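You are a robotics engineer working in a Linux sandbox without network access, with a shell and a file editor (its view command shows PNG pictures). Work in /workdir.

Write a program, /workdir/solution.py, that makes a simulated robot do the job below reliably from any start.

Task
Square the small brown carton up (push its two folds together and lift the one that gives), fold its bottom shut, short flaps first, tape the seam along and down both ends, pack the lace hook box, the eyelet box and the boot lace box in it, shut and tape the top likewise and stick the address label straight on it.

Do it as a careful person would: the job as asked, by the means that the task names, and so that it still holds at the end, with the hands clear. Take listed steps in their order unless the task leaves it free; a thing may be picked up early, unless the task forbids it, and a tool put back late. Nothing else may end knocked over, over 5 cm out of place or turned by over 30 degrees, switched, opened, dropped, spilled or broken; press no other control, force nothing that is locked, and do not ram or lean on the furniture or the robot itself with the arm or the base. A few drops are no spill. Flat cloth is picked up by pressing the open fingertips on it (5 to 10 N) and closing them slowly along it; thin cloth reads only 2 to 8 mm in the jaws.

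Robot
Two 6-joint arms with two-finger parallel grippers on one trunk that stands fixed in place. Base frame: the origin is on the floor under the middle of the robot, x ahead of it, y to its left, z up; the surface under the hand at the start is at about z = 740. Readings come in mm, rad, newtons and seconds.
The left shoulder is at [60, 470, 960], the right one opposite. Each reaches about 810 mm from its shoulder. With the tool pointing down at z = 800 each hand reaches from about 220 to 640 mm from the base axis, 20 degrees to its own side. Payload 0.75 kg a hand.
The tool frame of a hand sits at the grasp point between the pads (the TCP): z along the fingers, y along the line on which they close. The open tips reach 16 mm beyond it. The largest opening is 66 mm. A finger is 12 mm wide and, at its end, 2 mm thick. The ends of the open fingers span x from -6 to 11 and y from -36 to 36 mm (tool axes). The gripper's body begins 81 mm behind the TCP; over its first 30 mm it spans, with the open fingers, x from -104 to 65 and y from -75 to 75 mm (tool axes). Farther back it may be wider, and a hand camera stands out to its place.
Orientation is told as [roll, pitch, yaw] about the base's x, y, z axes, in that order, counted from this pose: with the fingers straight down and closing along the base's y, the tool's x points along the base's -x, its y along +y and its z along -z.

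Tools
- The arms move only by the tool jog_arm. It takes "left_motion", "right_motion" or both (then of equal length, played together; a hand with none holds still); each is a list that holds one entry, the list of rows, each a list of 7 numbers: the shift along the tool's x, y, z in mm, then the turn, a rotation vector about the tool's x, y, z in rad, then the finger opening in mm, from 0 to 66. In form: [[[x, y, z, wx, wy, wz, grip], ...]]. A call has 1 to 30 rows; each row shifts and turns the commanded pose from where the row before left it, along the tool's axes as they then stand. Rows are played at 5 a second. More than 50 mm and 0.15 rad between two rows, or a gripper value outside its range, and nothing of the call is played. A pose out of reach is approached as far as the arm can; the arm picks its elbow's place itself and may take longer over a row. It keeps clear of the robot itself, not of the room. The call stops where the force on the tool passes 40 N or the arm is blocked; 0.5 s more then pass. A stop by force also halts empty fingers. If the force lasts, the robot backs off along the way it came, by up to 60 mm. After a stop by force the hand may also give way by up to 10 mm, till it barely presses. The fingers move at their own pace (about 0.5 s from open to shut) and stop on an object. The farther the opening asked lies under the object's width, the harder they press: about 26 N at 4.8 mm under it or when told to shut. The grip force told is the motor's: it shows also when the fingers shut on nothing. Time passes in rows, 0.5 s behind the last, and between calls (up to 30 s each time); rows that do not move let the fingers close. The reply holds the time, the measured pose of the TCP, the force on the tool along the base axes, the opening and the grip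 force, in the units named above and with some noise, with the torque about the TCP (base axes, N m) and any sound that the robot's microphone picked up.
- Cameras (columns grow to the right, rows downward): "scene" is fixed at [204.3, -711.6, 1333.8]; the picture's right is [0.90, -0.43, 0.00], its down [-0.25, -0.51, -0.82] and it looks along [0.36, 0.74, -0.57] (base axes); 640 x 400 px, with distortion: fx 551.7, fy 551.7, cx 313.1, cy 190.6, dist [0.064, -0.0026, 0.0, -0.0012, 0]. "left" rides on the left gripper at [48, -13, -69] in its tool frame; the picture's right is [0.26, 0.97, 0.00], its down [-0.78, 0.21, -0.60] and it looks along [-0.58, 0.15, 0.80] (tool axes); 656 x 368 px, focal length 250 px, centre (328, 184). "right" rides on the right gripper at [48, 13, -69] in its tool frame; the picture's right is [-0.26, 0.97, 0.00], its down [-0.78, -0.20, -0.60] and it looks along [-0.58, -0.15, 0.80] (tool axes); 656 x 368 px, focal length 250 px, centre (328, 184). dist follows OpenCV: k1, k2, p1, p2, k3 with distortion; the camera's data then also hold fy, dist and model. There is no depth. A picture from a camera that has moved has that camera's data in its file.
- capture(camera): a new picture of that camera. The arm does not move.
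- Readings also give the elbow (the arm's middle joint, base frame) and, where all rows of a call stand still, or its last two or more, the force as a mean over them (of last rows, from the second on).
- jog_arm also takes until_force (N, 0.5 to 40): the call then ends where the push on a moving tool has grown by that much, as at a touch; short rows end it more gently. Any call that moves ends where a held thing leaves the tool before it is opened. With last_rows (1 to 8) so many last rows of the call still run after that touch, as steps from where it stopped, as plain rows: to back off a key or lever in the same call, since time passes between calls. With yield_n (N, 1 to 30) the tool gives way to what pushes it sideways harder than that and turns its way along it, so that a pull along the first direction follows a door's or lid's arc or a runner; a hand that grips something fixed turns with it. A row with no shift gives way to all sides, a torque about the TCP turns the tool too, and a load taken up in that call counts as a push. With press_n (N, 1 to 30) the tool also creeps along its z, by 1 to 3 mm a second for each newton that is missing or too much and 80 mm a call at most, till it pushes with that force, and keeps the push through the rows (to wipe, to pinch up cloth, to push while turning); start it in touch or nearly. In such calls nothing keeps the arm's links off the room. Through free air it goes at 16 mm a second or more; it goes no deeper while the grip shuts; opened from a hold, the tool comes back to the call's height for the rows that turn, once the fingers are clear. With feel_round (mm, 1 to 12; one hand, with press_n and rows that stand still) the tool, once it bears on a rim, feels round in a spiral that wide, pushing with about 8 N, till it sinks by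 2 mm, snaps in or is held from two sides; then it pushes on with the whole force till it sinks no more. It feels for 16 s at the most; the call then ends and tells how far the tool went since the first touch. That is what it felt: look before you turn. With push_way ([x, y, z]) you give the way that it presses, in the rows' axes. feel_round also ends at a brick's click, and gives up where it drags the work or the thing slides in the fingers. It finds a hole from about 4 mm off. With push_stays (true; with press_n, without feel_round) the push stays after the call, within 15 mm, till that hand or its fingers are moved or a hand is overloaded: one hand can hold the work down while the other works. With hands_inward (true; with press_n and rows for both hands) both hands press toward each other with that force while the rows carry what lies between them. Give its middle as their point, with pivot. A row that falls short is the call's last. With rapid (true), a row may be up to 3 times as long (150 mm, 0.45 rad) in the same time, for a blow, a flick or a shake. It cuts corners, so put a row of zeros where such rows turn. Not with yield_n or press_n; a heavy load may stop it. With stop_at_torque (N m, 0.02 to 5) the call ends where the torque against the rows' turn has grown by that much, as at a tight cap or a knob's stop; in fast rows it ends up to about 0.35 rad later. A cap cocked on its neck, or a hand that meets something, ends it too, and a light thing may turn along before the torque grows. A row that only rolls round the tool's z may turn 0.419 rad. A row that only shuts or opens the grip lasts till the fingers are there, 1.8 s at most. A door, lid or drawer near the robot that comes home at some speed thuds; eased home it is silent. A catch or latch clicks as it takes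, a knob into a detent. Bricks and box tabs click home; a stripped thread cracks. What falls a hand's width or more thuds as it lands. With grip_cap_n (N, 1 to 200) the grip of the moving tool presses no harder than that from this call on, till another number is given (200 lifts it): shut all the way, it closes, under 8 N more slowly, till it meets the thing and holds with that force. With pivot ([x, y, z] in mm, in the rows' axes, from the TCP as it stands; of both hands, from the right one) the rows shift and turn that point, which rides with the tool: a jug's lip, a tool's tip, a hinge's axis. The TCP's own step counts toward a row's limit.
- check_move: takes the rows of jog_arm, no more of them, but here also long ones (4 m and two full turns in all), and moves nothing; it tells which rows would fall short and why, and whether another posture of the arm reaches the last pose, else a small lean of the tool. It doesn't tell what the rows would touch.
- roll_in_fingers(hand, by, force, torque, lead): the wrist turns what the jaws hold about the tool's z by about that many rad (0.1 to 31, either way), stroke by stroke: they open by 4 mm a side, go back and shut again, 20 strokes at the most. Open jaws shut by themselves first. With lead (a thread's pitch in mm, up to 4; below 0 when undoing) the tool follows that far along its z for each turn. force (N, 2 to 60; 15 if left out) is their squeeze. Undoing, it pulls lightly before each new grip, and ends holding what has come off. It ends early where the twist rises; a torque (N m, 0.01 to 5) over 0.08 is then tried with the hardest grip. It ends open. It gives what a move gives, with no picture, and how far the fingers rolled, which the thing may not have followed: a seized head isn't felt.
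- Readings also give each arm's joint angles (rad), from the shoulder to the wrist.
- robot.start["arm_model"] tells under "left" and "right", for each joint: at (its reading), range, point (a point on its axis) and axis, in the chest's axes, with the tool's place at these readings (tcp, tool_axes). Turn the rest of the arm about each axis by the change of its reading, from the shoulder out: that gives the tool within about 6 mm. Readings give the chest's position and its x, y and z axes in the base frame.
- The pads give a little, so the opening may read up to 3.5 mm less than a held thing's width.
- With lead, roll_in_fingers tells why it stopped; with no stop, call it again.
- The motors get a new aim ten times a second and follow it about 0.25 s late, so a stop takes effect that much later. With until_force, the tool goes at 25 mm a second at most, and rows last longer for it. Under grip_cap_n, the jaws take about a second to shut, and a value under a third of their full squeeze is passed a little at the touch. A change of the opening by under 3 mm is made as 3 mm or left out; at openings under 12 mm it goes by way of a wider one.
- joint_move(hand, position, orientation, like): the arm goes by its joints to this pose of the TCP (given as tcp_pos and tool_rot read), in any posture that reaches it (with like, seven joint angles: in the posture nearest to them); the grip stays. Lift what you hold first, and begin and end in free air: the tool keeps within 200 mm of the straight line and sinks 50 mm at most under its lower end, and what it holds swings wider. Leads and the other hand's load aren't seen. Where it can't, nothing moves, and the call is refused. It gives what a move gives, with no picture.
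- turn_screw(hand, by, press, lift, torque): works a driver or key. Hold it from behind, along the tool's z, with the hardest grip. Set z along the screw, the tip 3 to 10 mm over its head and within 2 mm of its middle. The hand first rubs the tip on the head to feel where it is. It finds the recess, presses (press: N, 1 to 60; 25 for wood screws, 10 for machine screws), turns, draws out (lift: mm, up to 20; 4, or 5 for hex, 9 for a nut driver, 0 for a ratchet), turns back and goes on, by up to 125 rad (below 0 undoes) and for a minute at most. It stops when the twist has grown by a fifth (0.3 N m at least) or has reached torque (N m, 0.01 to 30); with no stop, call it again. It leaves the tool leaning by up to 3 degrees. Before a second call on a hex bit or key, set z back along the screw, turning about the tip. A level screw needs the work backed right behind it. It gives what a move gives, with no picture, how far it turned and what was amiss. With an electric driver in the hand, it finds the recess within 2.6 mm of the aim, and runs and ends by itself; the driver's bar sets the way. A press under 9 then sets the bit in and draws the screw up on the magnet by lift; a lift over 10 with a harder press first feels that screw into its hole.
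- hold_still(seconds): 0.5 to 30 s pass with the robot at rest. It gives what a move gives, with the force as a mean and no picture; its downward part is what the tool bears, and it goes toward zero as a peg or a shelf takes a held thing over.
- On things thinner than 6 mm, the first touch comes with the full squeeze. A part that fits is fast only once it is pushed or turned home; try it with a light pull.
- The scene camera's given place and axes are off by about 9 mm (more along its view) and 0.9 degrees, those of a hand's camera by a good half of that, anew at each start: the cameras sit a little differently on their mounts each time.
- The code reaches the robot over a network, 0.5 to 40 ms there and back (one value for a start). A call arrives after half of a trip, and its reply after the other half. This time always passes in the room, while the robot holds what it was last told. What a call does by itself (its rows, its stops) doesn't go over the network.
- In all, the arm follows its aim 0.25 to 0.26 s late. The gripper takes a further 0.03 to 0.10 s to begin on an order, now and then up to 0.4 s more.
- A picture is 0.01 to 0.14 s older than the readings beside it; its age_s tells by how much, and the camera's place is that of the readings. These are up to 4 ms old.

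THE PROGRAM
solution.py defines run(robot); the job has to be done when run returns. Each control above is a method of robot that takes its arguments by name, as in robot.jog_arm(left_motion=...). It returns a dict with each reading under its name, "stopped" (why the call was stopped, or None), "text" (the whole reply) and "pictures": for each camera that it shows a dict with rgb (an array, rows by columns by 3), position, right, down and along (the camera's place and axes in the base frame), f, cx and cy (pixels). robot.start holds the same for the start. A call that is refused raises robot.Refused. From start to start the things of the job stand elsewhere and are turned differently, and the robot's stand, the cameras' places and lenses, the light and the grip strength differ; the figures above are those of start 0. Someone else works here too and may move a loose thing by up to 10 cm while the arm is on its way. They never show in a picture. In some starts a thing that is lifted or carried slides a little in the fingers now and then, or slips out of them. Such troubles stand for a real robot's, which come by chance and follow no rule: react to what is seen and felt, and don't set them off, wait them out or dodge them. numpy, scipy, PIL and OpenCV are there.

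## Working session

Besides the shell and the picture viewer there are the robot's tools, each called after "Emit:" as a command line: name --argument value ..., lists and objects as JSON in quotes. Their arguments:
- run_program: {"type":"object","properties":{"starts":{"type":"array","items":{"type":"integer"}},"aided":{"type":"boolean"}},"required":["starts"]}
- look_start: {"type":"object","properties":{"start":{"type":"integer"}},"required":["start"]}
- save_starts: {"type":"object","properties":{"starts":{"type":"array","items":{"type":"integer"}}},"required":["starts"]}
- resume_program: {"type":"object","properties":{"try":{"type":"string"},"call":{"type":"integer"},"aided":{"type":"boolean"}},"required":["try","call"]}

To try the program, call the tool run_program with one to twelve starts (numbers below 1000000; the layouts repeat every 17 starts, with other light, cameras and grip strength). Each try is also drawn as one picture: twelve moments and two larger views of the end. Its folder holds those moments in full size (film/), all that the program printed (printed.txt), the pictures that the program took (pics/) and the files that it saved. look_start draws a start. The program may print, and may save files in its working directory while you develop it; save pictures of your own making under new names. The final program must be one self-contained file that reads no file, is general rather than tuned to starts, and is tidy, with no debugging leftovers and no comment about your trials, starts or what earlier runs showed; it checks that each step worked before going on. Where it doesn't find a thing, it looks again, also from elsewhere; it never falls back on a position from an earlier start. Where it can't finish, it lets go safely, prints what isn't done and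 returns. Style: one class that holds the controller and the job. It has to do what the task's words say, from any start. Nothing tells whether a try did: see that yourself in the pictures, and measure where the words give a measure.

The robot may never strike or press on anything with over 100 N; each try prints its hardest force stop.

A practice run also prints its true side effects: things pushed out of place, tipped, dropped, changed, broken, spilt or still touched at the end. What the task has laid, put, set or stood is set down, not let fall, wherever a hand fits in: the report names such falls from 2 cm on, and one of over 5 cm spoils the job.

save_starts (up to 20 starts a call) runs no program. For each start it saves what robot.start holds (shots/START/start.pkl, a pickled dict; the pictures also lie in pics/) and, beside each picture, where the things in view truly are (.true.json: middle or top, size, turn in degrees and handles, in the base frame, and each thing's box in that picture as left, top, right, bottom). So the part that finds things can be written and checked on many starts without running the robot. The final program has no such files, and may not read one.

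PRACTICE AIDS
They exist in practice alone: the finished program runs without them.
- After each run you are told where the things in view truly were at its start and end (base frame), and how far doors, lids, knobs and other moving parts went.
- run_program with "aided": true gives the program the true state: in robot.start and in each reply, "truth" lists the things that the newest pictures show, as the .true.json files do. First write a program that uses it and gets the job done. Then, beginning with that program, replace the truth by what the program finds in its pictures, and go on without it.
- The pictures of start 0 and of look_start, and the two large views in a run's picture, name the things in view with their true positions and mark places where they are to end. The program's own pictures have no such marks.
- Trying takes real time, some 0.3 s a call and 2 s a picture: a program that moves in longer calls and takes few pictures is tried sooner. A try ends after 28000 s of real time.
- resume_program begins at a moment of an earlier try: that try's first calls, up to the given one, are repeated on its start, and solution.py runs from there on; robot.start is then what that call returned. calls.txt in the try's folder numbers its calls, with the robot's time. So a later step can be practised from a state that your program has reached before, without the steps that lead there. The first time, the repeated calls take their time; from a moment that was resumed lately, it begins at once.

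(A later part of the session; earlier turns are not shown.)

```bash
cd /workdir; cat src/30_vision.py src/40_survey.py
```

```text
    # -------------------------------------------------------------------------------------------------- pictures

    def snap(self, camera):
        """A new picture, freed of distortion and of the camera's colour cast."""
        picture = self.robot.capture(camera=camera)['pictures'][camera]
        rgb = picture['rgb']
        place = picture['position'], np.c_[picture['right'], picture['down'], picture['along']]
        view = Record(camera=camera, f=picture['f'], centre=np.array([picture['cx'], picture['cy']]), scores={},
                      weight=1.0 if camera in SIDE else 0.35)
        if 'dist' in picture:
            matrix = np.array([[view.f, 0, picture['cx']], [0, picture['fy'], picture['cy']], [0, 0, 1]])
            rgb = cv2.undistort(rgb, matrix, np.array(picture['dist']), None, matrix * [1, view.f / picture['fy'], 1])
        if camera in SIDE:
            p, axes = self.read_pose(camera)
            point, turned = self.nominal.setdefault(camera, (axes.T @ (place[0] - p), axes.T @ place[1]))
            view.q = self.read_joints(camera, tip_at(place[0], place[1] @ turned.T, point))
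        self.nominal.setdefault(camera, place)
        smooth = cv2.GaussianBlur(rgb.astype(np.float32), (0, 0), 0.8) + 4
        view.chroma, view.bright = np.log(smooth[..., [0, 2]] / smooth[..., [1]]), smooth.max(2)
        mat = (view.chroma[..., 0] < -0.1) & (view.chroma[..., 1] < 0.05) & (view.bright > 60) & (view.bright < 250)
        known = self.mat_colour.setdefault(camera, [])
        view.white = 1.2 * np.median(view.bright[mat]) if mat.mean() > 0.03 else 190
        if mat.mean() > 0.03:
            known.append(np.median(view.chroma[mat], 0))
        view.chroma -= np.median(known, 0) if known else (-0.25, -0.2)
        return view

    def lens(self, view):
        """Where the camera truly was, and its axes."""
        mount, (p, axes) = self.mount[view.camera], self.nominal[view.camera]
        p, axes = p + mount[:3], turn(mount[3:]) @ axes
        if view.camera == 'scene':
            return p, axes
        tcp, tool = forward(view.camera, view.q + self.arm[view.camera].offset)
        return tcp + tool @ p, tool @ axes

    @staticmethod
    def project(view, lens, points):
        local = (points - lens[0]) @ lens[1]
        return view.centre + view.f * local[..., :2] / np.maximum(local[..., 2:], 1)

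    @staticmethod
    def evidence(view, colours):
        """For each pixel: 1 where it has one of the colours, -1 where it has not, 0 where the dark robot may be."""
        if colours not in view.scores:
            away = {name: np.min([np.hypot(view.chroma[..., 0] - a, view.chroma[..., 1] - b) for a, b in shades], 0)
                    for name, shades in COLOURS.items()}
            light, score = view.bright / view.white, -1

            def nearness(names):
                own, rest = ([away[name] for name in away if (name in names) == wanted] for wanted in (True, False))
                return np.clip((np.min(rest, 0) - np.min(own, 0)) / 0.25, -1, 1)

            grey = nearness({'white'})
            if set(colours) - {'white'}:
                score = nearness(set(colours) - {'white'}) * np.clip((view.bright - 32) / 22, 0, 1)
                score *= np.where(grey > 0, np.clip(10 * light - 4.5, 0, 1), 1)
            if 'white' in colours:
                score = np.maximum(score, np.minimum(grey, np.clip((light - 0.92) / 0.2, -(len(colours) == 1), 1)))
            view.scores[colours] = score.astype(np.float32)
        return view.scores[colours]

    def outlines(self, view, lens, parts):
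        """The outline of each part in the picture, and each of its corners as a mix of the part's points."""
        found = []
        for part in parts:
            depth, mix = (part - lens[0]) @ lens[1][:, 2] - 12, np.eye(len(part))
            if depth.min() < 0:
                i, j = np.nonzero((depth[:, None] >= 0) & (depth < 0))
                t = (depth[i] / (depth[i] - depth[j]))[:, None]
                mix = np.vstack([mix[depth >= 0], mix[i] * (1 - t) + mix[j] * t])
            pixels = self.project(view, lens, mix @ part).astype(np.float32)
            hull = cv2.convexHull(pixels, returnPoints=False)[:, 0] if len(mix) else []
            found.append((pixels[hull], mix[hull]))
        return found

    @staticmethod
    def silhouette(view, outlines):
        mask = np.zeros(view.bright.shape, np.uint8)
        for pixels, _ in outlines:
            if len(pixels):
                cv2.fillConvexPoly(mask, np.round(pixels * 8).astype(np.int32), 1, shift=3)
        return mask

    def share(self, views, colours, parts):
        """Of the pixels in which the parts should show, the share that has the colours."""
        scores = np.concatenate([self.evidence(view, colours)[self.silhouette(
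            view, self.outlines(view, self.lens(view), parts)) > 0] for view in views])
        return (scores > 0.3).sum() / max(20, (np.abs(scores) > 0.3).sum())

    def edges(self, view, colours, parts, reach):
        """Pair points on the silhouette's rim with the picture's edges within this many pixels of them."""
        lens, points = self.lens(view), np.vstack(parts)
        outlines, first, mixes, normals = self.outlines(view, lens, parts), 0, [np.zeros((0, len(points)))], [[0, 0]]
        for part, (pixels, mix) in zip(parts, outlines):
            for i in range(len(pixels)):
                side = pixels[i] - pixels[i - 1]
                count = int(min(np.hypot(*side) / 5 + 0.6, 70))
                t = (np.arange(count)[:, None] + 0.5) / max(count, 1)
                mixes.append(np.zeros((count, len(points))))
                mixes[-1][:, first:first + len(part)] = mix[i - 1] * (1 - t) + mix[i] * t
                normals += [np.array([side[1], -side[0]]) / (np.hypot(*side) + 1e-9)] * count
            first += len(part)
        mix, normal = np.vstack(mixes), np.reshape(normals[1:], (-1, 2))
        pixel = self.project(view, lens, mix @ points)
        rim = map_coordinates(self.silhouette(view, outlines), (pixel + 1.8 * normal).T[::-1], order=0, cval=1) == 0
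        mix, normal, pixel = mix[rim], normal[rim], pixel[rim]
        offsets = np.arange(-reach - 3, reach + 3.1, 0.5)
        line = pixel[:, None] + normal[:, None] * offsets[:, None]
        profile = map_coordinates(self.evidence(view, colours), line.T[::-1], order=1).T
        window = np.lib.stride_tricks.sliding_window_view(profile, 13, axis=1)
        inner, outer = window[..., :5].mean(2), window[..., 8:].mean(2)
        fall = np.minimum(inner, -outer)
        best = (fall - 0.25 * np.abs(offsets[6:-6]) / reach - 0.3 * np.abs(window[..., 6])).argmax(1)
        each = np.arange(len(best))
        good = fall[each, best] > 0.4
        crossing = offsets[6 + best] + 0.25 * np.clip(window[each, best, 2:11].sum(1), -4, 4)
        middle = window[:, window.shape[1] // 2]
        in_sight = good | (np.minimum(np.abs(middle[:, 1]), np.abs(middle[:, 11])) > 0.5)
        return Record(view=view, mix=mix[good], normal=normal[good], in_sight=in_sight.sum(),
                      level=((pixel * normal).sum(1) + crossing)[good])

    def slips(self, edges, parts):
        """By how many pixels the rim of the parts lies off each edge."""
        pixels = self.project(edges.view, self.lens(edges.view), edges.mix @ np.vstack(parts))
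        return (pixels * edges.normal).sum(1) - edges.level

    def align(self, views, colours, shape, guess, spread, reaches):
        """Fit a shape's parameters to the edges; gives them, and the share of the rim in sight that lies on one."""
        free, at = np.flatnonzero(spread), np.array(guess, float)
        scale = np.array(spread, float)[free]

        def residuals(values):
            at[free] = values
            parts = shape(at)
            slips = [self.slips(edges, parts) * edges.view.weight / max(1, reach / 5) for edges in paired]
            soft = np.concatenate(slips)
            return np.r_[np.sign(soft) * np.sqrt(np.log1p(soft ** 2)), 2 * (values - np.take(guess, free)) / scale]

        for reach in reaches:
            paired = [self.edges(view, colours, shape(at), reach) for view in views]
            at[free] = least_squares(residuals, at[free].copy(), x_scale=scale, diff_step=None, max_nfev=12).x
        close = sum((np.abs(self.slips(edges, shape(at))) < 2).sum() * edges.view.weight for edges in paired)
        return at, close / max(25, sum(edges.in_sight * edges.view.weight for edges in paired))

    def climb(self, views, colours, shape, guess, spread):
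        """Shift a shape's parameters step by step till it covers as much of its colours as it can."""
        lenses = [self.lens(view) for view in views]

        def cover(at):
            parts = shape(at)
            return sum(view.weight * float(np.vdot(self.evidence(view, colours), self.silhouette(
                view, self.outlines(view, lens, parts)))) for view, lens in zip(views, lenses))

        at, best = np.array(guess, float), cover(guess)
        for size in (1, 0.5, 0.25, 0.12, 0.06):
            for _ in range(8):
                before = best
                for i, sign in product(np.flatnonzero(spread), (1, -1)):
                    trial = at + np.eye(len(at))[i] * sign * size * spread[i]
                    value = cover(trial)
                    if value > best + 15 * size:
                        at, best = trial, value
                if best == before:
                    break
        return at

    def plan_view(self, views, colours, z):
        """The evidence as it falls on a level plane over the table, in cells of 5 mm; also the cells' places."""
        cells = np.stack(np.meshgrid(np.arange(160, 720, 5.0), np.arange(-800, 520, 5.0), [z], indexing='ij'), 3)[:, :, 0]
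        seen = np.array([map_coordinates(self.evidence(view, colours), self.project(
            view, self.lens(view), cells).T[::-1], order=1).T for view in views])
        return seen.sum(0) / np.maximum(np.abs(seen).sum(0), 1), cells

    def scan(self, views, thing):
        """Search the table for the place and yaw at which a thing that shows all the marking colours fits best."""
        z = min(np.vstack(thing.shape(thing.at))[:, 2].max() - 3, TABLE + 80)
        seen, cells = self.plan_view(views, thing.colours, z)
        marked = [np.maximum(self.plan_view(views, (mark,), z)[0], 0) for mark in thing.marks]
        best = -np.inf, thing.at
        for yaw in thing.yaws:
            inside = np.zeros((121, 121), np.uint8)
            for part in thing.shape(np.r_[0, 0, yaw, thing.at[3:]]):
                cv2.fillConvexPoly(inside, cv2.convexHull(np.round(part[:, 1::-1] / 5 + 60).astype(np.int32)), 1)
            near = cv2.dilate(inside, np.ones((7, 7), np.uint8))
            match = cv2.filter2D(seen, -1, 1.5 * inside - 0.5 * near, borderType=cv2.BORDER_CONSTANT)
            for mark in marked:
                match *= np.minimum(1, cv2.filter2D(mark, -1, near / (0.15 * inside.sum())))
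            if match.max() > best[0]:
                best = match.max(), np.r_[cells.reshape(-1, 3)[match.argmax(), :2], yaw, thing.at[3:]]
        return best[1]

    def measure(self, views, thing, guess):
        """Fit a thing to the views, starting from a guess; gives the fit and its support."""
        rough = np.maximum(self.climb(views, thing.colours, thing.shape, guess, thing.spread), thing.least)
        at, support = self.align(views, thing.colours, thing.shape, rough, thing.spread, (7, 4, 3))
        return np.maximum(at, thing.least), support

    def vantage(self, hand, target, azimuth, dip, distance, roll=0):
        """The pose from which the hand's camera sees the target in this direction, clear of the fingers."""
        axes = pointing(azimuth, dip, roll) @ spin(1, np.radians(14))
        return tip_at(target - distance * pointing(azimuth, dip)[:, 2], axes, np.array([48, 13 * SIDE[hand], -69]))

    def peek(self, hand, target, azimuth, dip, distance):
        """A picture of the target from as near to this direction and distance as the arm gets."""
        changes = product((0, 15, -15, 35, -35, 60, -60, 90, -90), (0, 12, -12, 25, -25), (0, 40, -40, 90, 160),
                          (0, 30, -30, 70, -70))
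        ranked = sorted(changes, key=lambda change: np.abs(change) @ [1, 1.2, 0.35, 0.5])
        self.prepare(hand, ((None, [self.vantage(hand, target, azimuth + a, dip + b, distance + c, roll)])
                            for a, b, c, roll in ranked), enough=20)
        return self.snap(hand)

    # ---------------------------------------------------------------------------------------------------- survey

    def calibration_poses(self, hand, count):
        """Joint angles, as different from each other as can be, at which the hand's camera sees the flat carton."""
        carton, obstacles, usable = self.things['carton'].at, self.obstacles(), []
        for _ in range(2500):
            target = np.r_[carton[:2], TABLE] + yawed(carton[2]) @ self.random.uniform([-70, -80, 0], [210, 80, 0])
            pose = self.vantage(hand, target, *self.random.uniform([-180, 35, 200, -180], [180, 90, 430, 180]))
            q = inverse(hand, [pose], self.random.choice([1, -1]))
            if np.isfinite(q).all() and abs(q[0, 4]) > 0.3 and self.room(hand, q, obstacles)[0] > 25:
                usable.append(q[0])
        usable, chosen = np.array(usable), [self.arm[hand].goal]
        for _ in range(count):
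            nearest = np.linalg.norm((usable[:, None] - chosen) * [2, 2, 2, 1, 1.5, 1], axis=2).min(1)
            chosen.append(usable[nearest.argmax()])
        for i in range(1, count):
            chosen[i:] = sorted(chosen[i:], key=lambda q: len(joint_line(chosen[i - 1], q)))
        return chosen[1:]

    def calibrate(self, views):
        """Find the joints' offsets and the cameras' mounts from views of the flat carton; gives the fit's support."""
        carton = self.things['carton']

        def shape(values):
            self.mount = dict(zip(self.mount, values[3:21].reshape(3, 6).copy()))
            for hand, offset in zip(SIDE, np.radians(values[21:]).reshape(2, 6)):
                arm = self.arm[hand]
                arm.goal, arm.offset = arm.goal + offset - arm.offset, offset
            return carton.shape(np.r_[values[:3], carton.at[3]])

        spread = [40, 40, 8] + [15, 15, 15, 1.5, 1.5, 1.5] + [12, 12, 12, 1, 1, 1] * 2 + [2, 1, 1, 5, 5, 5] * 2
        values, support = self.align(views, carton.colours, shape, np.r_[carton.at[:3], np.zeros(30)], spread,
                                     (45, 30, 20, 12, 7, 4, 3))
        shape(values)
        carton.at[:3] = values[:3]
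        return support

    def overview(self, hand, spread=0):
        """Pictures of a hand's half of the table, taken from a little elsewhere if a spread is given."""
        side, views = SIDE[hand], []
        for x, y in product((320, 490), [170 if hand == 'left' else -500]):
            target = np.r_[[x, y] + self.random.normal(0, spread, 2), TABLE + 30]
            views.append(self.peek(hand, target, side * self.random.normal(12, spread), 70, 370))
        return views

    def add(self, name, shape, at, marks=(), more=(), spread=(12, 12, 8, 0), yaws=range(-90, 90, 10), bulk=None):
        """Enter a thing: its shape, the parameters of that and their spread, its colours, and what it fills."""
        self.things[name] = Record(shape=shape, at=np.array(at, float), spread=spread, marks=marks, colours=marks + more,
                                   yaws=yaws, bulk=bulk, least=-np.inf)
        return self.things[name]

    def recognise(self, name, views, guess):
        """Fit a thing to the views from this guess on, and take the fit if they bear it out."""
        thing = self.things[name]
        at, support = self.measure(views, thing, guess)
        share = self.share(views, thing.colours, thing.shape(at))
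        if share > 0.6 and support > (max(0.1, 1.1 - share) if name in GOODS else 0.45):
            thing.at = at
        return thing.at is at

    def find(self, name, views, hand):
        """Search the table for a thing; if these views do not show it well, look again from elsewhere."""
        for attempt in range(4):
            if self.recognise(name, views, self.scan(views, self.things[name])):
                return
            views = self.overview(hand, 40) + (self.overview(other(hand), 40) if attempt else [])
        raise RuntimeError(f'the {name} was not found')

    def refresh(self, name, views, hand):
        """Measure a thing anew, or search for it if it has gone; gives how far it is from where it was thought."""
        thing = self.things[name]
        before = thing.at
        if not self.recognise(name, views, before):
            self.find(name, views, hand)
        return np.linalg.norm(thing.at[:2] - before[:2]) + 1.5 * abs(wrap(thing.at[2] - before[2], 180))

    def inspect(self, name, *hands, dip=50, distance=380):
        """Measure a thing with these hands' cameras and the scene camera; gives the views."""
        middle, views = np.vstack(self.things[name].shape(self.things[name].at)).mean(0), []
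        for hand in hands:
            views.append(self.peek(hand, middle, bearing(middle - shoulder(hand)), dip, distance))
            self.park(hand)
        views.append(self.snap('scene'))
        self.refresh(name, views, hands[0])
        return views

    def reach_for(self, hand, name, way, choices, opening, ignore=()):
        """Go to the start of the best way to a thing, and again as long as it is then seen elsewhere; gives the way."""
        for _ in range(4):
            choice = self.prepare(hand, ((choice, way(*choice)) for choice in choices), (name, *ignore), opening)
            goal = self.arm[hand].goal
            if self.refresh(name, [self.snap(hand)], hand) < 15 and self.arm[hand].goal is goal:
                return way(*choice)
        raise RuntimeError(f'the {name} does not stay in its place')

    def survey(self):
        """Calibrate on the flat carton, then find everything else."""
        self.add('unknown', resting([block((520, 1400, 85))]), (450, -100, 0, TABLE))
        for camera in self.mount:
            self.snap(camera)
        for hand in SIDE:
            self.park(hand)
        carton = self.add('carton', lying_carton, (400, 0, 0, 2), ('card',), ('amber',), yaws=range(-175, 0, 5))
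        for _ in range(3):
            views = [self.snap('scene')]
            self.find('carton', views, 'right')
            for hand in SIDE:
                for q in self.calibration_poses(hand, 11):
                    with suppress(RuntimeError):
                        self.travel(hand, q)
                        views.append(self.snap(hand))
                self.park(hand)
            views.append(self.snap('scene'))
            before, after = (self.measure([view], carton, carton.at)[0] for view in (views[0], views[-1]))
            if np.abs(before - after).max() < 4 and self.calibrate(views[:-1]) > 0.7:
                break
        else:
            raise RuntimeError('the cameras could not be calibrated')
        left, right = self.overview('left') + views[-1:], self.overview('right') + views[-1:]
        for name, (colour, size) in GOODS.items():
            self.add(name, resting([block(size)]), (400, 0, 0, TABLE + BOARD[2]), (colour, 'white'))
            self.find(name, left, 'left')
        board = self.add('board', resting([block(BOARD)]), (400, 0, 0, TABLE), ('card',))
        board.at = self.measure(left, board, np.r_[self.things['eyelet box'].at[:3], TABLE])[0]
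        self.add('label', resting([block(LABEL)]), (400, 0, 0, TABLE + FEEDER[2]), ('white',),
                 bulk=resting([block(LABEL), block(FEEDER, 25) - Z * FEEDER[2]]))
        self.find('label', left, 'left')
        self.add('tape gun', resting(GUN_BODY[:2]), (400, 0, 0, TABLE + 29), ('red', 'amber'), ('cloth',),
                 yaws=range(-60, 61, 10), bulk=resting(GUN_BODY))
        self.find('tape gun', right, 'right')
        del self.things['unknown']
```

```bash
cd /workdir; cat src/50_square.py; cat dev/t6.py
```

```text
    # ----------------------------------------------------------------------------------- squaring and standing up

    def push_board(self):
        """Push the board a little to the left if it takes up the place where both hands can work on the carton."""
        needed = upturned_carton(np.r_[RIGHTMOST_SPOT, 90, np.zeros(4)])
        if self.leeway(needed, *(set(self.things) - {'board'}), fixtures=False) > 0:
            return

        def way(dip):
            place = self.place_of('board')
            return [absolute(place, tip_at(np.array([0, along - BOARD[1] / 2, up]), pointing(90, dip)))
                    for along, up in ((-18, 110), (-18, 0), (BOARD_SHIFT - 4, 2), (BOARD_SHIFT - 20, 6))]

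        ways = ((dip, way(dip)[:2]) for dip in (68, 76))
        _, before, end, clear = way(self.prepare('right', ways, ['table', 'carton'], 66))
        self.move(12, right=shifted(before, 12 * Z))
        self.settle('right')
        self.move(4, right=(*before, -6 * Z))
        self.move(4, right=(*shifted(end, (self.miss('right')[2] - 2) * Z), 6 * unit(end[0] - before[0])))
        self.move(8, right=clear)
        self.nudge('right', 110 * Z)
        by = self.place_of('board')[1][:2, 1] * BOARD_SHIFT
        for name in ('board', *GOODS):
            self.things[name].at[:2] += by

    def by_lying(self, along, up):
        """A point by the lying carton: from the middle of its lower wall toward its right fold, and over the table."""
        at = self.things['carton'].at
        return np.r_[at[:2], TABLE + up] + along * level(at[2])

    def lower_finger(self, along, up, axes, out):
        """The pose that has the end of the lower finger, this far off the tool's axis, at a point by the carton."""
        return tip_at(self.by_lying(along, up), axes, FINGERTIP - Y * out * np.sign(axes[2, 1]))

    def stop_way(self, heading, dip, roll):
        """How the shut left fingers come to stand on the table, with their upper edge against the left fold."""
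        axes = pointing(self.things['carton'].at[2] + heading, dip, roll)
        return [self.lower_finger(along, up, axes, 2.5) for along, up in ((-140, 95), (-114, 12), (-104, 0))]

    def hook(self, roll, angle, out=0, dx=0, dz=0):
        """The pose of the right fingertip at the right fold, or this far out from it, with the carton thus open."""
        along, up, _ = blend(X, Y, angle) * (2 * SHORT + 1 + out)
        axes = pointing(self.things['carton'].at[2] + 180, 65, roll)
        return self.lower_finger(LONG + along + dx, CARD + up + dz, axes, 20)

    def leaning(self, roll, angle):
        """The same, bearing down on the fold, so that the carton does not slide while it is leant over."""
        return (*self.hook(roll, angle, np.interp(angle, (108, 134), (-8, -1))), -np.interp(angle, (100, 125), (7, 0)) * Z)

    def hook_way(self, roll):
        first = self.things['carton'].at[3]
        return [self.hook(roll, first, 15, 0, 85), self.hook(roll, first, 11)] + [
            self.hook(roll, angle) for angle in np.linspace(first, 133, 6)]

    def squaring_room(self, enough):
        """The least room that hands and carton would have in squaring it and standing it up, where it lies."""
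        at, ignore = self.things['carton'].at, ('carton', 'table', *SIDE)
        room = self.leeway(lying_carton(np.r_[at[:3], 133]), 'carton', fixtures=False)
        for hand, way, choices, opening in (('right', self.hook_way, ROLLS, 40), ('left', self.stop_way, STOPS, 0),
                                            ('right', self.raising_way, RAISINGS, 52)):
            if room >= enough:
                options = ((choice, way(*choice)) for choice in choices)
                room = min(room, self.choose(hand, options, ignore, opening, enough).room)
        return room

    def roomy_place(self):
        """The nearest place for the flat carton that leaves good room to work, or else as much as there is."""
        here = self.things['carton'].at
        places = [np.array([*place, here[3]], float)
                  for place in product(range(340, 480, 15), range(-240, -50, 15), range(-111, -68, 7))]
        places.sort(key=lambda at: np.linalg.norm((at - here) * [1, 1, 3, 0]))
        for enough, at in product((16, 10, 5, 0), places):
            with self.supposing('carton', at):
                if self.leeway(lying_carton(at), 'carton') > enough and self.squaring_room(enough) >= enough:
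                    return at
        raise RuntimeError('there is no room to square the carton')

    def slide_flat(self):
        """Press both right fingertips on the flat carton and slide it to where there is room to work on it."""
        carton, goal = self.things['carton'], self.roomy_place()

        def way(heading, dip):
            pose = tip_at(np.array([SHORT, 0, 3 * CARD]), pointing(heading, dip))
            start, end = (absolute((np.r_[at[:2], TABLE], yawed(at[2])), pose) for at in (carton.at, goal))
            return [shifted(start, 170 * Z), start, end, shifted(end, 140 * Z)]

        _, start, end, above = self.reach_for('right', 'carton', way, list(product((90, 135), (86, 80))), 66, ['table'])
        self.move(15, right=shifted(start, 12 * Z))
        self.move(4, 3, right=(*start, -14 * Z))
        self.move(8, right=(*end, 5 * unit(end[0] - start[0]) - 14 * Z))
        self.move(4, 3, right=end)
        carton.at = goal
        self.move(8, right=above)
        self.inspect('carton', 'right')

    def break_open(self, roll, height):
        """Push the flat carton's folds together and lift the right one, which gives only if met at its crease."""
        carton, along, stop = self.things['carton'], level(self.things['carton'].at[2]), self.aim('left')
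        self.move(4, 2, right=(*self.hook(roll, 0, 10, 0, -CARD), -8 * Z))
        table, rise = self.miss('right')[2], height - 1

        def squeeze(angle, force, up):
            self.move(5, 4, left=(*stop, force * along - 6 * Z),
                      right=(*self.hook(roll, angle, 0, 0, table + up), -force * along))
            return (self.miss('right') - self.miss('left')) @ along

        for _ in range(4):
            self.move(3, right=self.hook(roll, 0, 9, 0, table + rise - CARD))
            spare = squeeze(0, 6, rise - CARD)
            error = rise + self.miss('right')[2] - height
            if abs(error) < 0.7:
                break
            rise -= 0.8 * error
        carton.at[:2] += np.clip(spare + 1, -8, 8) * along[:2]
        for angle, force, up in ((0, 22, rise - CARD), (17, 22, 0), (35, 10, 0)):
            spare = squeeze(angle, force, up)
            if spare < -10:
                self.move(5, right=self.hook(roll, angle, 0, 0, 25), left=shifted(stop, 15 * Z))
                return False
        if spare > 7:
            self.move(5, right=(*self.hook(roll, 2, 0, 0, table), -10 * along), left=(*stop, 10 * along))
            self.move(5, right=self.hook(roll, 2, 10, 0, table), left=shifted(stop, -5 * along))
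        return spare <= 7

    def square_up(self):
        """Open the flat carton, and lean it over the other way till its creases let it stand square."""
        carton, heights = self.things['carton'], [9.3, 8.5, 10, 9.3, 11, 7.5, 9.3]
        carton.spread, carton.least = (12, 12, 5, 20), (-np.inf, -np.inf, -np.inf, 2)
        while carton.at[3] < 84:
            if not heights:
                raise RuntimeError('the carton does not open square')
            for enough in (8, 6, 3, 0):
                if carton.at[3] < 60 and self.squaring_room(enough) < enough:
                    self.slide_flat()
            self.reach_for('left', 'carton', self.stop_way, STOPS, 0, ['table'])
            roll, = self.prepare('right', ((choice, self.hook_way(*choice)) for choice in ROLLS), ('carton', 'table'), 40)
            if self.refresh('carton', [self.snap('right'), self.snap('left')], 'right') < 15:
                self.open_carton(roll, heights.pop(0))
            self.inspect('carton', 'right')

    def open_carton(self, roll, height):
        carton = self.things['carton']
        axes, angle = self.aim('left')[1], carton.at[3]
        self.move(left=self.lower_finger(-114, 12, axes, 2.5), right=self.hook(roll, angle, 11, 0, 8))
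        self.settle(*SIDE)
        self.move(4, left=(*self.lower_finger(-112, 0, axes, 2.5), -5 * Z))
        self.move(4, left=self.lower_finger(-104, self.miss('left')[2] - 1, axes, 2.5))
        if angle > 8 or self.break_open(roll, height):
            self.move(5, left=self.aim('left'), right=self.hook(roll, angle if angle > 8 else 35, 0, -8))
            self.play(right=[self.hook(roll, a, 0, -7) for a in np.linspace(max(angle, 35), 82, 13)])
            if np.linalg.norm(self.miss('right')) > 18:
                self.play(right=[self.hook(roll, a, 0, -3) for a in range(77, 30, -5)])
                raise RuntimeError('the opening carton is caught on something')
            self.move(3, 4, right=self.leaning(roll, 81))
            carton.at[3] = 90
            self.nudge('left', 15 * unit(Z - axes[:, 2]))
            self.withdraw('left', 190)
            self.play(right=[self.leaning(roll, a) for a in np.linspace(82, 134, 13)])
            self.wait(30)
            self.play(right=[self.hook(roll, a, 0, -9, np.interp(a, (70, 100, 130), (12, 0, -6)))
                             for a in range(125, 69, -5)])
            self.nudge('right', 40 * Z)
        else:
            self.withdraw('left')
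        self.withdraw('right', 70)
        self.park('left')

    @staticmethod
    def pinch(crease, yaw, pitch, heading=0, aside=0, back=38):
        """The pose of the fingers on a long flap; it rises by this pitch from its crease, toward the carton's right."""
        axes = yawed(yaw - 90) @ spin(1, np.radians(pitch))
        return tip_at(crease + axes @ [-back, aside, 0], axes @ pointing(heading, 0, -90), 3 * X)

    @staticmethod
    def right_crease(spot, rim):
        return np.r_[spot[:2], rim] + (SHORT + CARD / 2) * level(spot[2] - 90)

    def free_spot(self, spot, shape, needs=lambda at: []):
        """The place near this one where the standing carton has room, and a way for each (hand, opening, ways)."""
        best, found = -np.inf, None
        for cost, shift in SHIFTS:
            at = np.r_[np.add(spot, shift), 90, np.zeros(4)]
            if 10 - cost > best:
                room = min(10, self.leeway(shape(at), 'carton') - 5)
                for hand, opening, ways in needs(at) if room - cost > best else []:
                    if room - cost > best:
                        room = min(room, self.choose(hand, ways, ('carton', *SIDE), opening, room).room)
                if room > -3 and room - cost > best:
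                    best, found = room - cost, at
        if found is None:
            raise RuntimeError('there is no free place for the carton')
        return found

    def raising_way(self, heading, dip, early, spot=FOLDING_SPOT):
        """How the right hand takes the lying carton by its upper bottom flap and stands it on its top flaps."""
        yaw = self.things['carton'].at[2] + 180
        crease = self.by_lying(0, 2 * SHORT + 1.5 * CARD) + HIGH * level(yaw + 90)
        end = self.right_crease(spot, TABLE + FLAP + 2 * HIGH)
        rise = 40 * level(yaw - 90) * (1 - early) + early * (end - crease) * [1, 1, 0] + 90 * Z
        swing = [self.pinch(crease + rise * [t, t, np.sin(min(1, 1.6 * t) * np.pi / 2)], yaw, dip + (90 - dip) * t, heading)
                 for t in np.linspace(0, 1, 12)]
        before = shifted(swing[0], 62 * level(yaw + 90) - 3 * Z)
        rest = self.pinch(end, spot[2], 90, heading)
        return [shifted(before, 30 * Z), before, *swing, shifted(rest, 50 * Z), rest]

    def carry_by_flap(self, way):
        """Shut the fingers on a flap at the way's first pose, carry the carton along it and let go."""
        self.move(12, right=way[0])
        self.settle('right')
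        if not 1 < self.fingers('right', 0) < 7:
            self.fingers('right', 44)
            self.nudge('right', -65 * way[0][1][:, 2], 12)
            raise RuntimeError('the fingers missed the flap')
        self.play(right=[pose for a, b in zip(way, way[1:-1]) for pose in between(a, b, 15, 4.5)])
        self.set_down('right', way[-1], 28)
        self.fingers('right', 36)

    def stand_up(self):
        """Stand the squared carton on its top flaps."""
        carton, spot = self.things['carton'], self.free_spot(FOLDING_SPOT, upturned_carton)
        way = self.reach_for('right', 'carton', self.raising_way, [(*choice, spot) for choice in RAISINGS], 52)
        self.move(right=way[1])
        self.carry_by_flap(way[2:])
        spot[3] = carton.at[3]
        self.stands(upturned_carton, spot, TABLE + FLAP + 2 * HIGH)
        self.nudge('right', -80 * self.aim('right')[1][:, 2])
        self.inspect('carton', 'right', 'left')

    def stands(self, shape, at, rim):
        """Note that the carton now stands with open flaps, whose long creases are at this height."""
        self.add('carton', shape, at, ('card',), ('amber',), (12, 12, 6, 5, 15, 15, 15, 15), range(-30, 150, 10)).rim = rim

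    def working_ways(self, at):
        """The tightest ways that the hands take at the carton if it stands here: in taping it and clamping it."""
        with self.supposing('carton', at):
            flap, dips, (roll,), aside = LONG_PUSHERS['left']
            holding = self.pushing(flap, 100, dips, roll, aside), self.holding(-58, -2, 0, -35), self.holding(0, 55, 0, 0)
            needs = [('right', 22, [(None, self.far_way(*FAR_STARTS[2]) + self.near_way(NEAR_PITCHES[-1]))]),
                     ('left', 50, [(None, [pose[:2] for pose in holding])])]
            if self.things['carton'].shape is upturned_carton:
                needs += self.turning_ways(np.r_[at[:2], TURNED_YAW], 0.15)
            return needs

    def shift_carton(self, spot):
        """Lift the empty carton by a long flap and stand it on the free place nearest to the spot."""
        carton = self.things['carton']
        spot = self.free_spot(spot, carton.shape, self.working_ways)

        def way(heading):
            pitch = 90 - carton.at[4]
            start = self.pinch(self.right_crease(carton.at, carton.rim), carton.at[2], pitch, heading)
            end = self.pinch(self.right_crease(spot, carton.rim), spot[2], pitch, heading)
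            return [shifted(start, -85 * start[1][:, 2]), start, shifted(start, 28 * Z), shifted(end, 28 * Z), end]

        self.carry_by_flap(self.reach_for('right', 'carton', way, [(0,), (15,), (-15,)], 36)[1:])
        carton.at[:3] = spot[:3]
        self.nudge('right', -80 * self.aim('right')[1][:, 2])
        self.inspect('carton', 'right', 'left')
exec(open('/workdir/dev/mock.py').read())
for i in map(int,sys.argv[1:]) if sys.argv[1:] else range(17):
    s=Mock(i); t=time.time(); c=s.things['carton']; a0=c.at.copy()
    try:
        s.push_board(); s.square_up(); s.rooms.append(f'drag{(c.at-a0)[:2].round()}')
        s.stand_up(); s.start_short_flaps(); s.crease_short_flaps(); s.shift_carton(BOTTOM_SPOT); s.rooms.append(f"B{(s.things['carton'].at[:3]-BOTTOM_SPOT).round()}"); s.shut_and_tape(); s.turn_over(); s.rooms.append(f"U{(s.things['carton'].at[:3]).round()}"); s.shift_carton(TOP_SPOT); s.rooms.append(f"T{(s.things['carton'].at[:3]-TOP_SPOT).round()}")
        for n in GOODS: s.pack(n)
        s.shut_and_tape(); s.stick_label(); r='ok'
    except Exception as e:
        r=str(e)+' @'+'>'.join(f.name for f in traceback.extract_tb(e.__traceback__)[1:4]) if isinstance(e,RuntimeError) else traceback.format_exc()[-700:]
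    print(i,r,*s.rooms,f"{s.reply['time']:.0f}s cpu{time.time()-t:.0f}",flush=True)
```

```bash
cd /workdir; cp -r src tmp/src_090; cat dev/t18.py; python3 dev/t18.py 090 | cut -c1-260 | head -60
```

```text
import sys,re,glob,numpy as np
for d in sorted(glob.glob('/workdir/runs/'+sys.argv[1]+'*')):
    out=[]; cur=None
    for l in open(d+'/log.txt'):
        m=re.search(r'^\[(\d+) .*\.(\w+):\d+ .*ROLLER\[([^]]*)\] turned\[([^]]*)\]',l)
        if 'TROUBLE tape' in l and cur is not None: cur.append('!'+l.split('TROUBLE')[1][7:28].strip())
        if 'heard' in l and cur is not None: cur.append(re.search(r'heard: ([a-z, ]*)',l).group(1).replace('rip','r').replace('snap','S').replace(', ',''))
        if not m: continue
        ro=np.array(m[3].split(),float); tu=np.array(m[4].split(),float)
        if m[2]=='fetch_gun': cur=[f'{m[1]} d{tu[1]:.0f}']; out.append(cur); seen=set()
        elif cur is not None:
            k=(m[2],ro[0]>0)
            if k not in seen and m[2] in('start_tape','round_near_edge'): cur.append(f'[{ro[1]:.0f} d{tu[1]:.0f}]'); seen.add(k)
            if m[2]=='roll_on_wall' : cur.append(f'{ro[1]:.0f}/{ro[2]:.0f}')
    for c in out: print(d[-3:],' '.join(c))
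101 351 d-0 [0 d-0] r -1/-46 rr -4/-13 r rrr rr [-2 d-1] r -2/-24 -5/-36 !the move was stopped r S
101 678 d-0 [1 d0] r 1/-44 r r -1/-9 r rrr rr [-3 d-1] r -5/-24 rSr -6/-54 S
102 292 d0 [20 d4] 20/-56 19/-53 20/-53 r 6/-54 r 4/-23 r rrr rr [20 d6] 20/-17 19/-17 19/-17 20/-17 20/-16 21/-16 22/-9 23/-5 18/16 !the tape did not stic rS
102 394 d1 [-117 d-36] -119/-11 -120/-8 -120/-9 -120/-10 -118/-10 -118/-8 -118/-7 !the right arm cannot
102 488 d2 [11 d2] 12/-46 r 11/-43 r -4/-15 r rrr rr [6 d2] 9/-21 r 8/-20 r r 6/-52 S thud !the move was stopped !there is no room for
103 308 d-6 !the move was stopped
103 364 d0 [-2 d0] r -4/-46 rr -11/-12 r rrr rr [-5 d-0] -2/-23 -3/-24 r -4/-23 r -7/-52 S
103 682 d-1 [-5 d-0] r -0/-46 r -4/-11 r rrr rr [-12 d-1] -11/-22 -12/-22 r -13/-22 -16/-53 -15/-54 -18/-54 -19/-54 -22/-52 -22/-51 !the tape did not stic S
104 298 d0 [-1 d0] r 0/-42 rr -8/-12 r rrr rr [-11 d-1] -3/-26 r -3/-25 r -5/-56 S
104 645 d0 [1 d1] r 1/-42 r r -0/-9 r rrr rr [-6 d0] r -5/-26 rSr -8/-56 S
105 306 d-0 [1 d-0] r -4/-48 rr -12/-16 r rrr rr [-5 d-1] -7/-16 -5/-15 r -4/-14 r -9/-44 S
107 286 d-0 [-2 d-0] r -1/-44 r -18/-13 -18/-8 -20/-8 -20/-10 -20/-10 -20/-10 !the tape did not stic S
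107 381 d1 [1 d0] r 3/-46 r -10/-14 r
109 286 d-0 [-12 d-4] -9/-45 -10/-41 -11/-42 -10/-40 r -10/-42 r -14/-16 r rrr rrr [0 d-1] r 5/-31 r 7/-54 S
111 284 d1 [-4 d1] r -1/-47 r rr -6/-18 r rrr rr [-4 d-0] -5/-23 -4/-25 r -5/-24 r -5/-55 S
111 654 d1 [11 d3] r 12/-50 rr 9/-15 S [21 d5] 22/-32 22/-33 23/-31 24/-31 23/-30 22/-24 22/-22 23/-15 21/-11 !the tape did not stic !there is no room for !there is no room for !there is no room for
113 328 d1 [3 d1] r 1/-46 r r -11/-15 r rrr rr [1 d0] 2/-18 1/-18 r -0/-17 r -4/-48 S !there is no room for !there is no room for !there is no room for !there is no room for
115 365 d0 [6 d1] r 3/-41 rr -12/-11 r rrrr rr [3 d0] 2/-11 3/-11 r 4/-12 r 2/-42 S !the move was stopped !the long flaps are no !the long flaps are no !the long flaps are no !the long flaps are no
116 287 d0 [-4 d-1] r -1/-46 r rr -4/-14 r rrr rr [0 d-1] -1/-21 1/-21 r -0/-22 r -2/-52 S
116 613 d1 [5 d1] r 6/-44 rr 3/-10 r rrr rr [-1 d-0] 1/-23 r -2/-24 r -6/-52 SrSrSrS
117 329 d0 [5 d1] r 4/-42 r rr -7/-9 r rrr rr [6 d-0] 5/-24 4/-24 r 5/-25 r -1/-54 S
117 702 d1 [3 d1] r 5/-36 r -6/2 r rrr rr [-2 d-1] -3/-26 -6/-26 -4/-26 r -5/-27 rSr -12/-59 S
```

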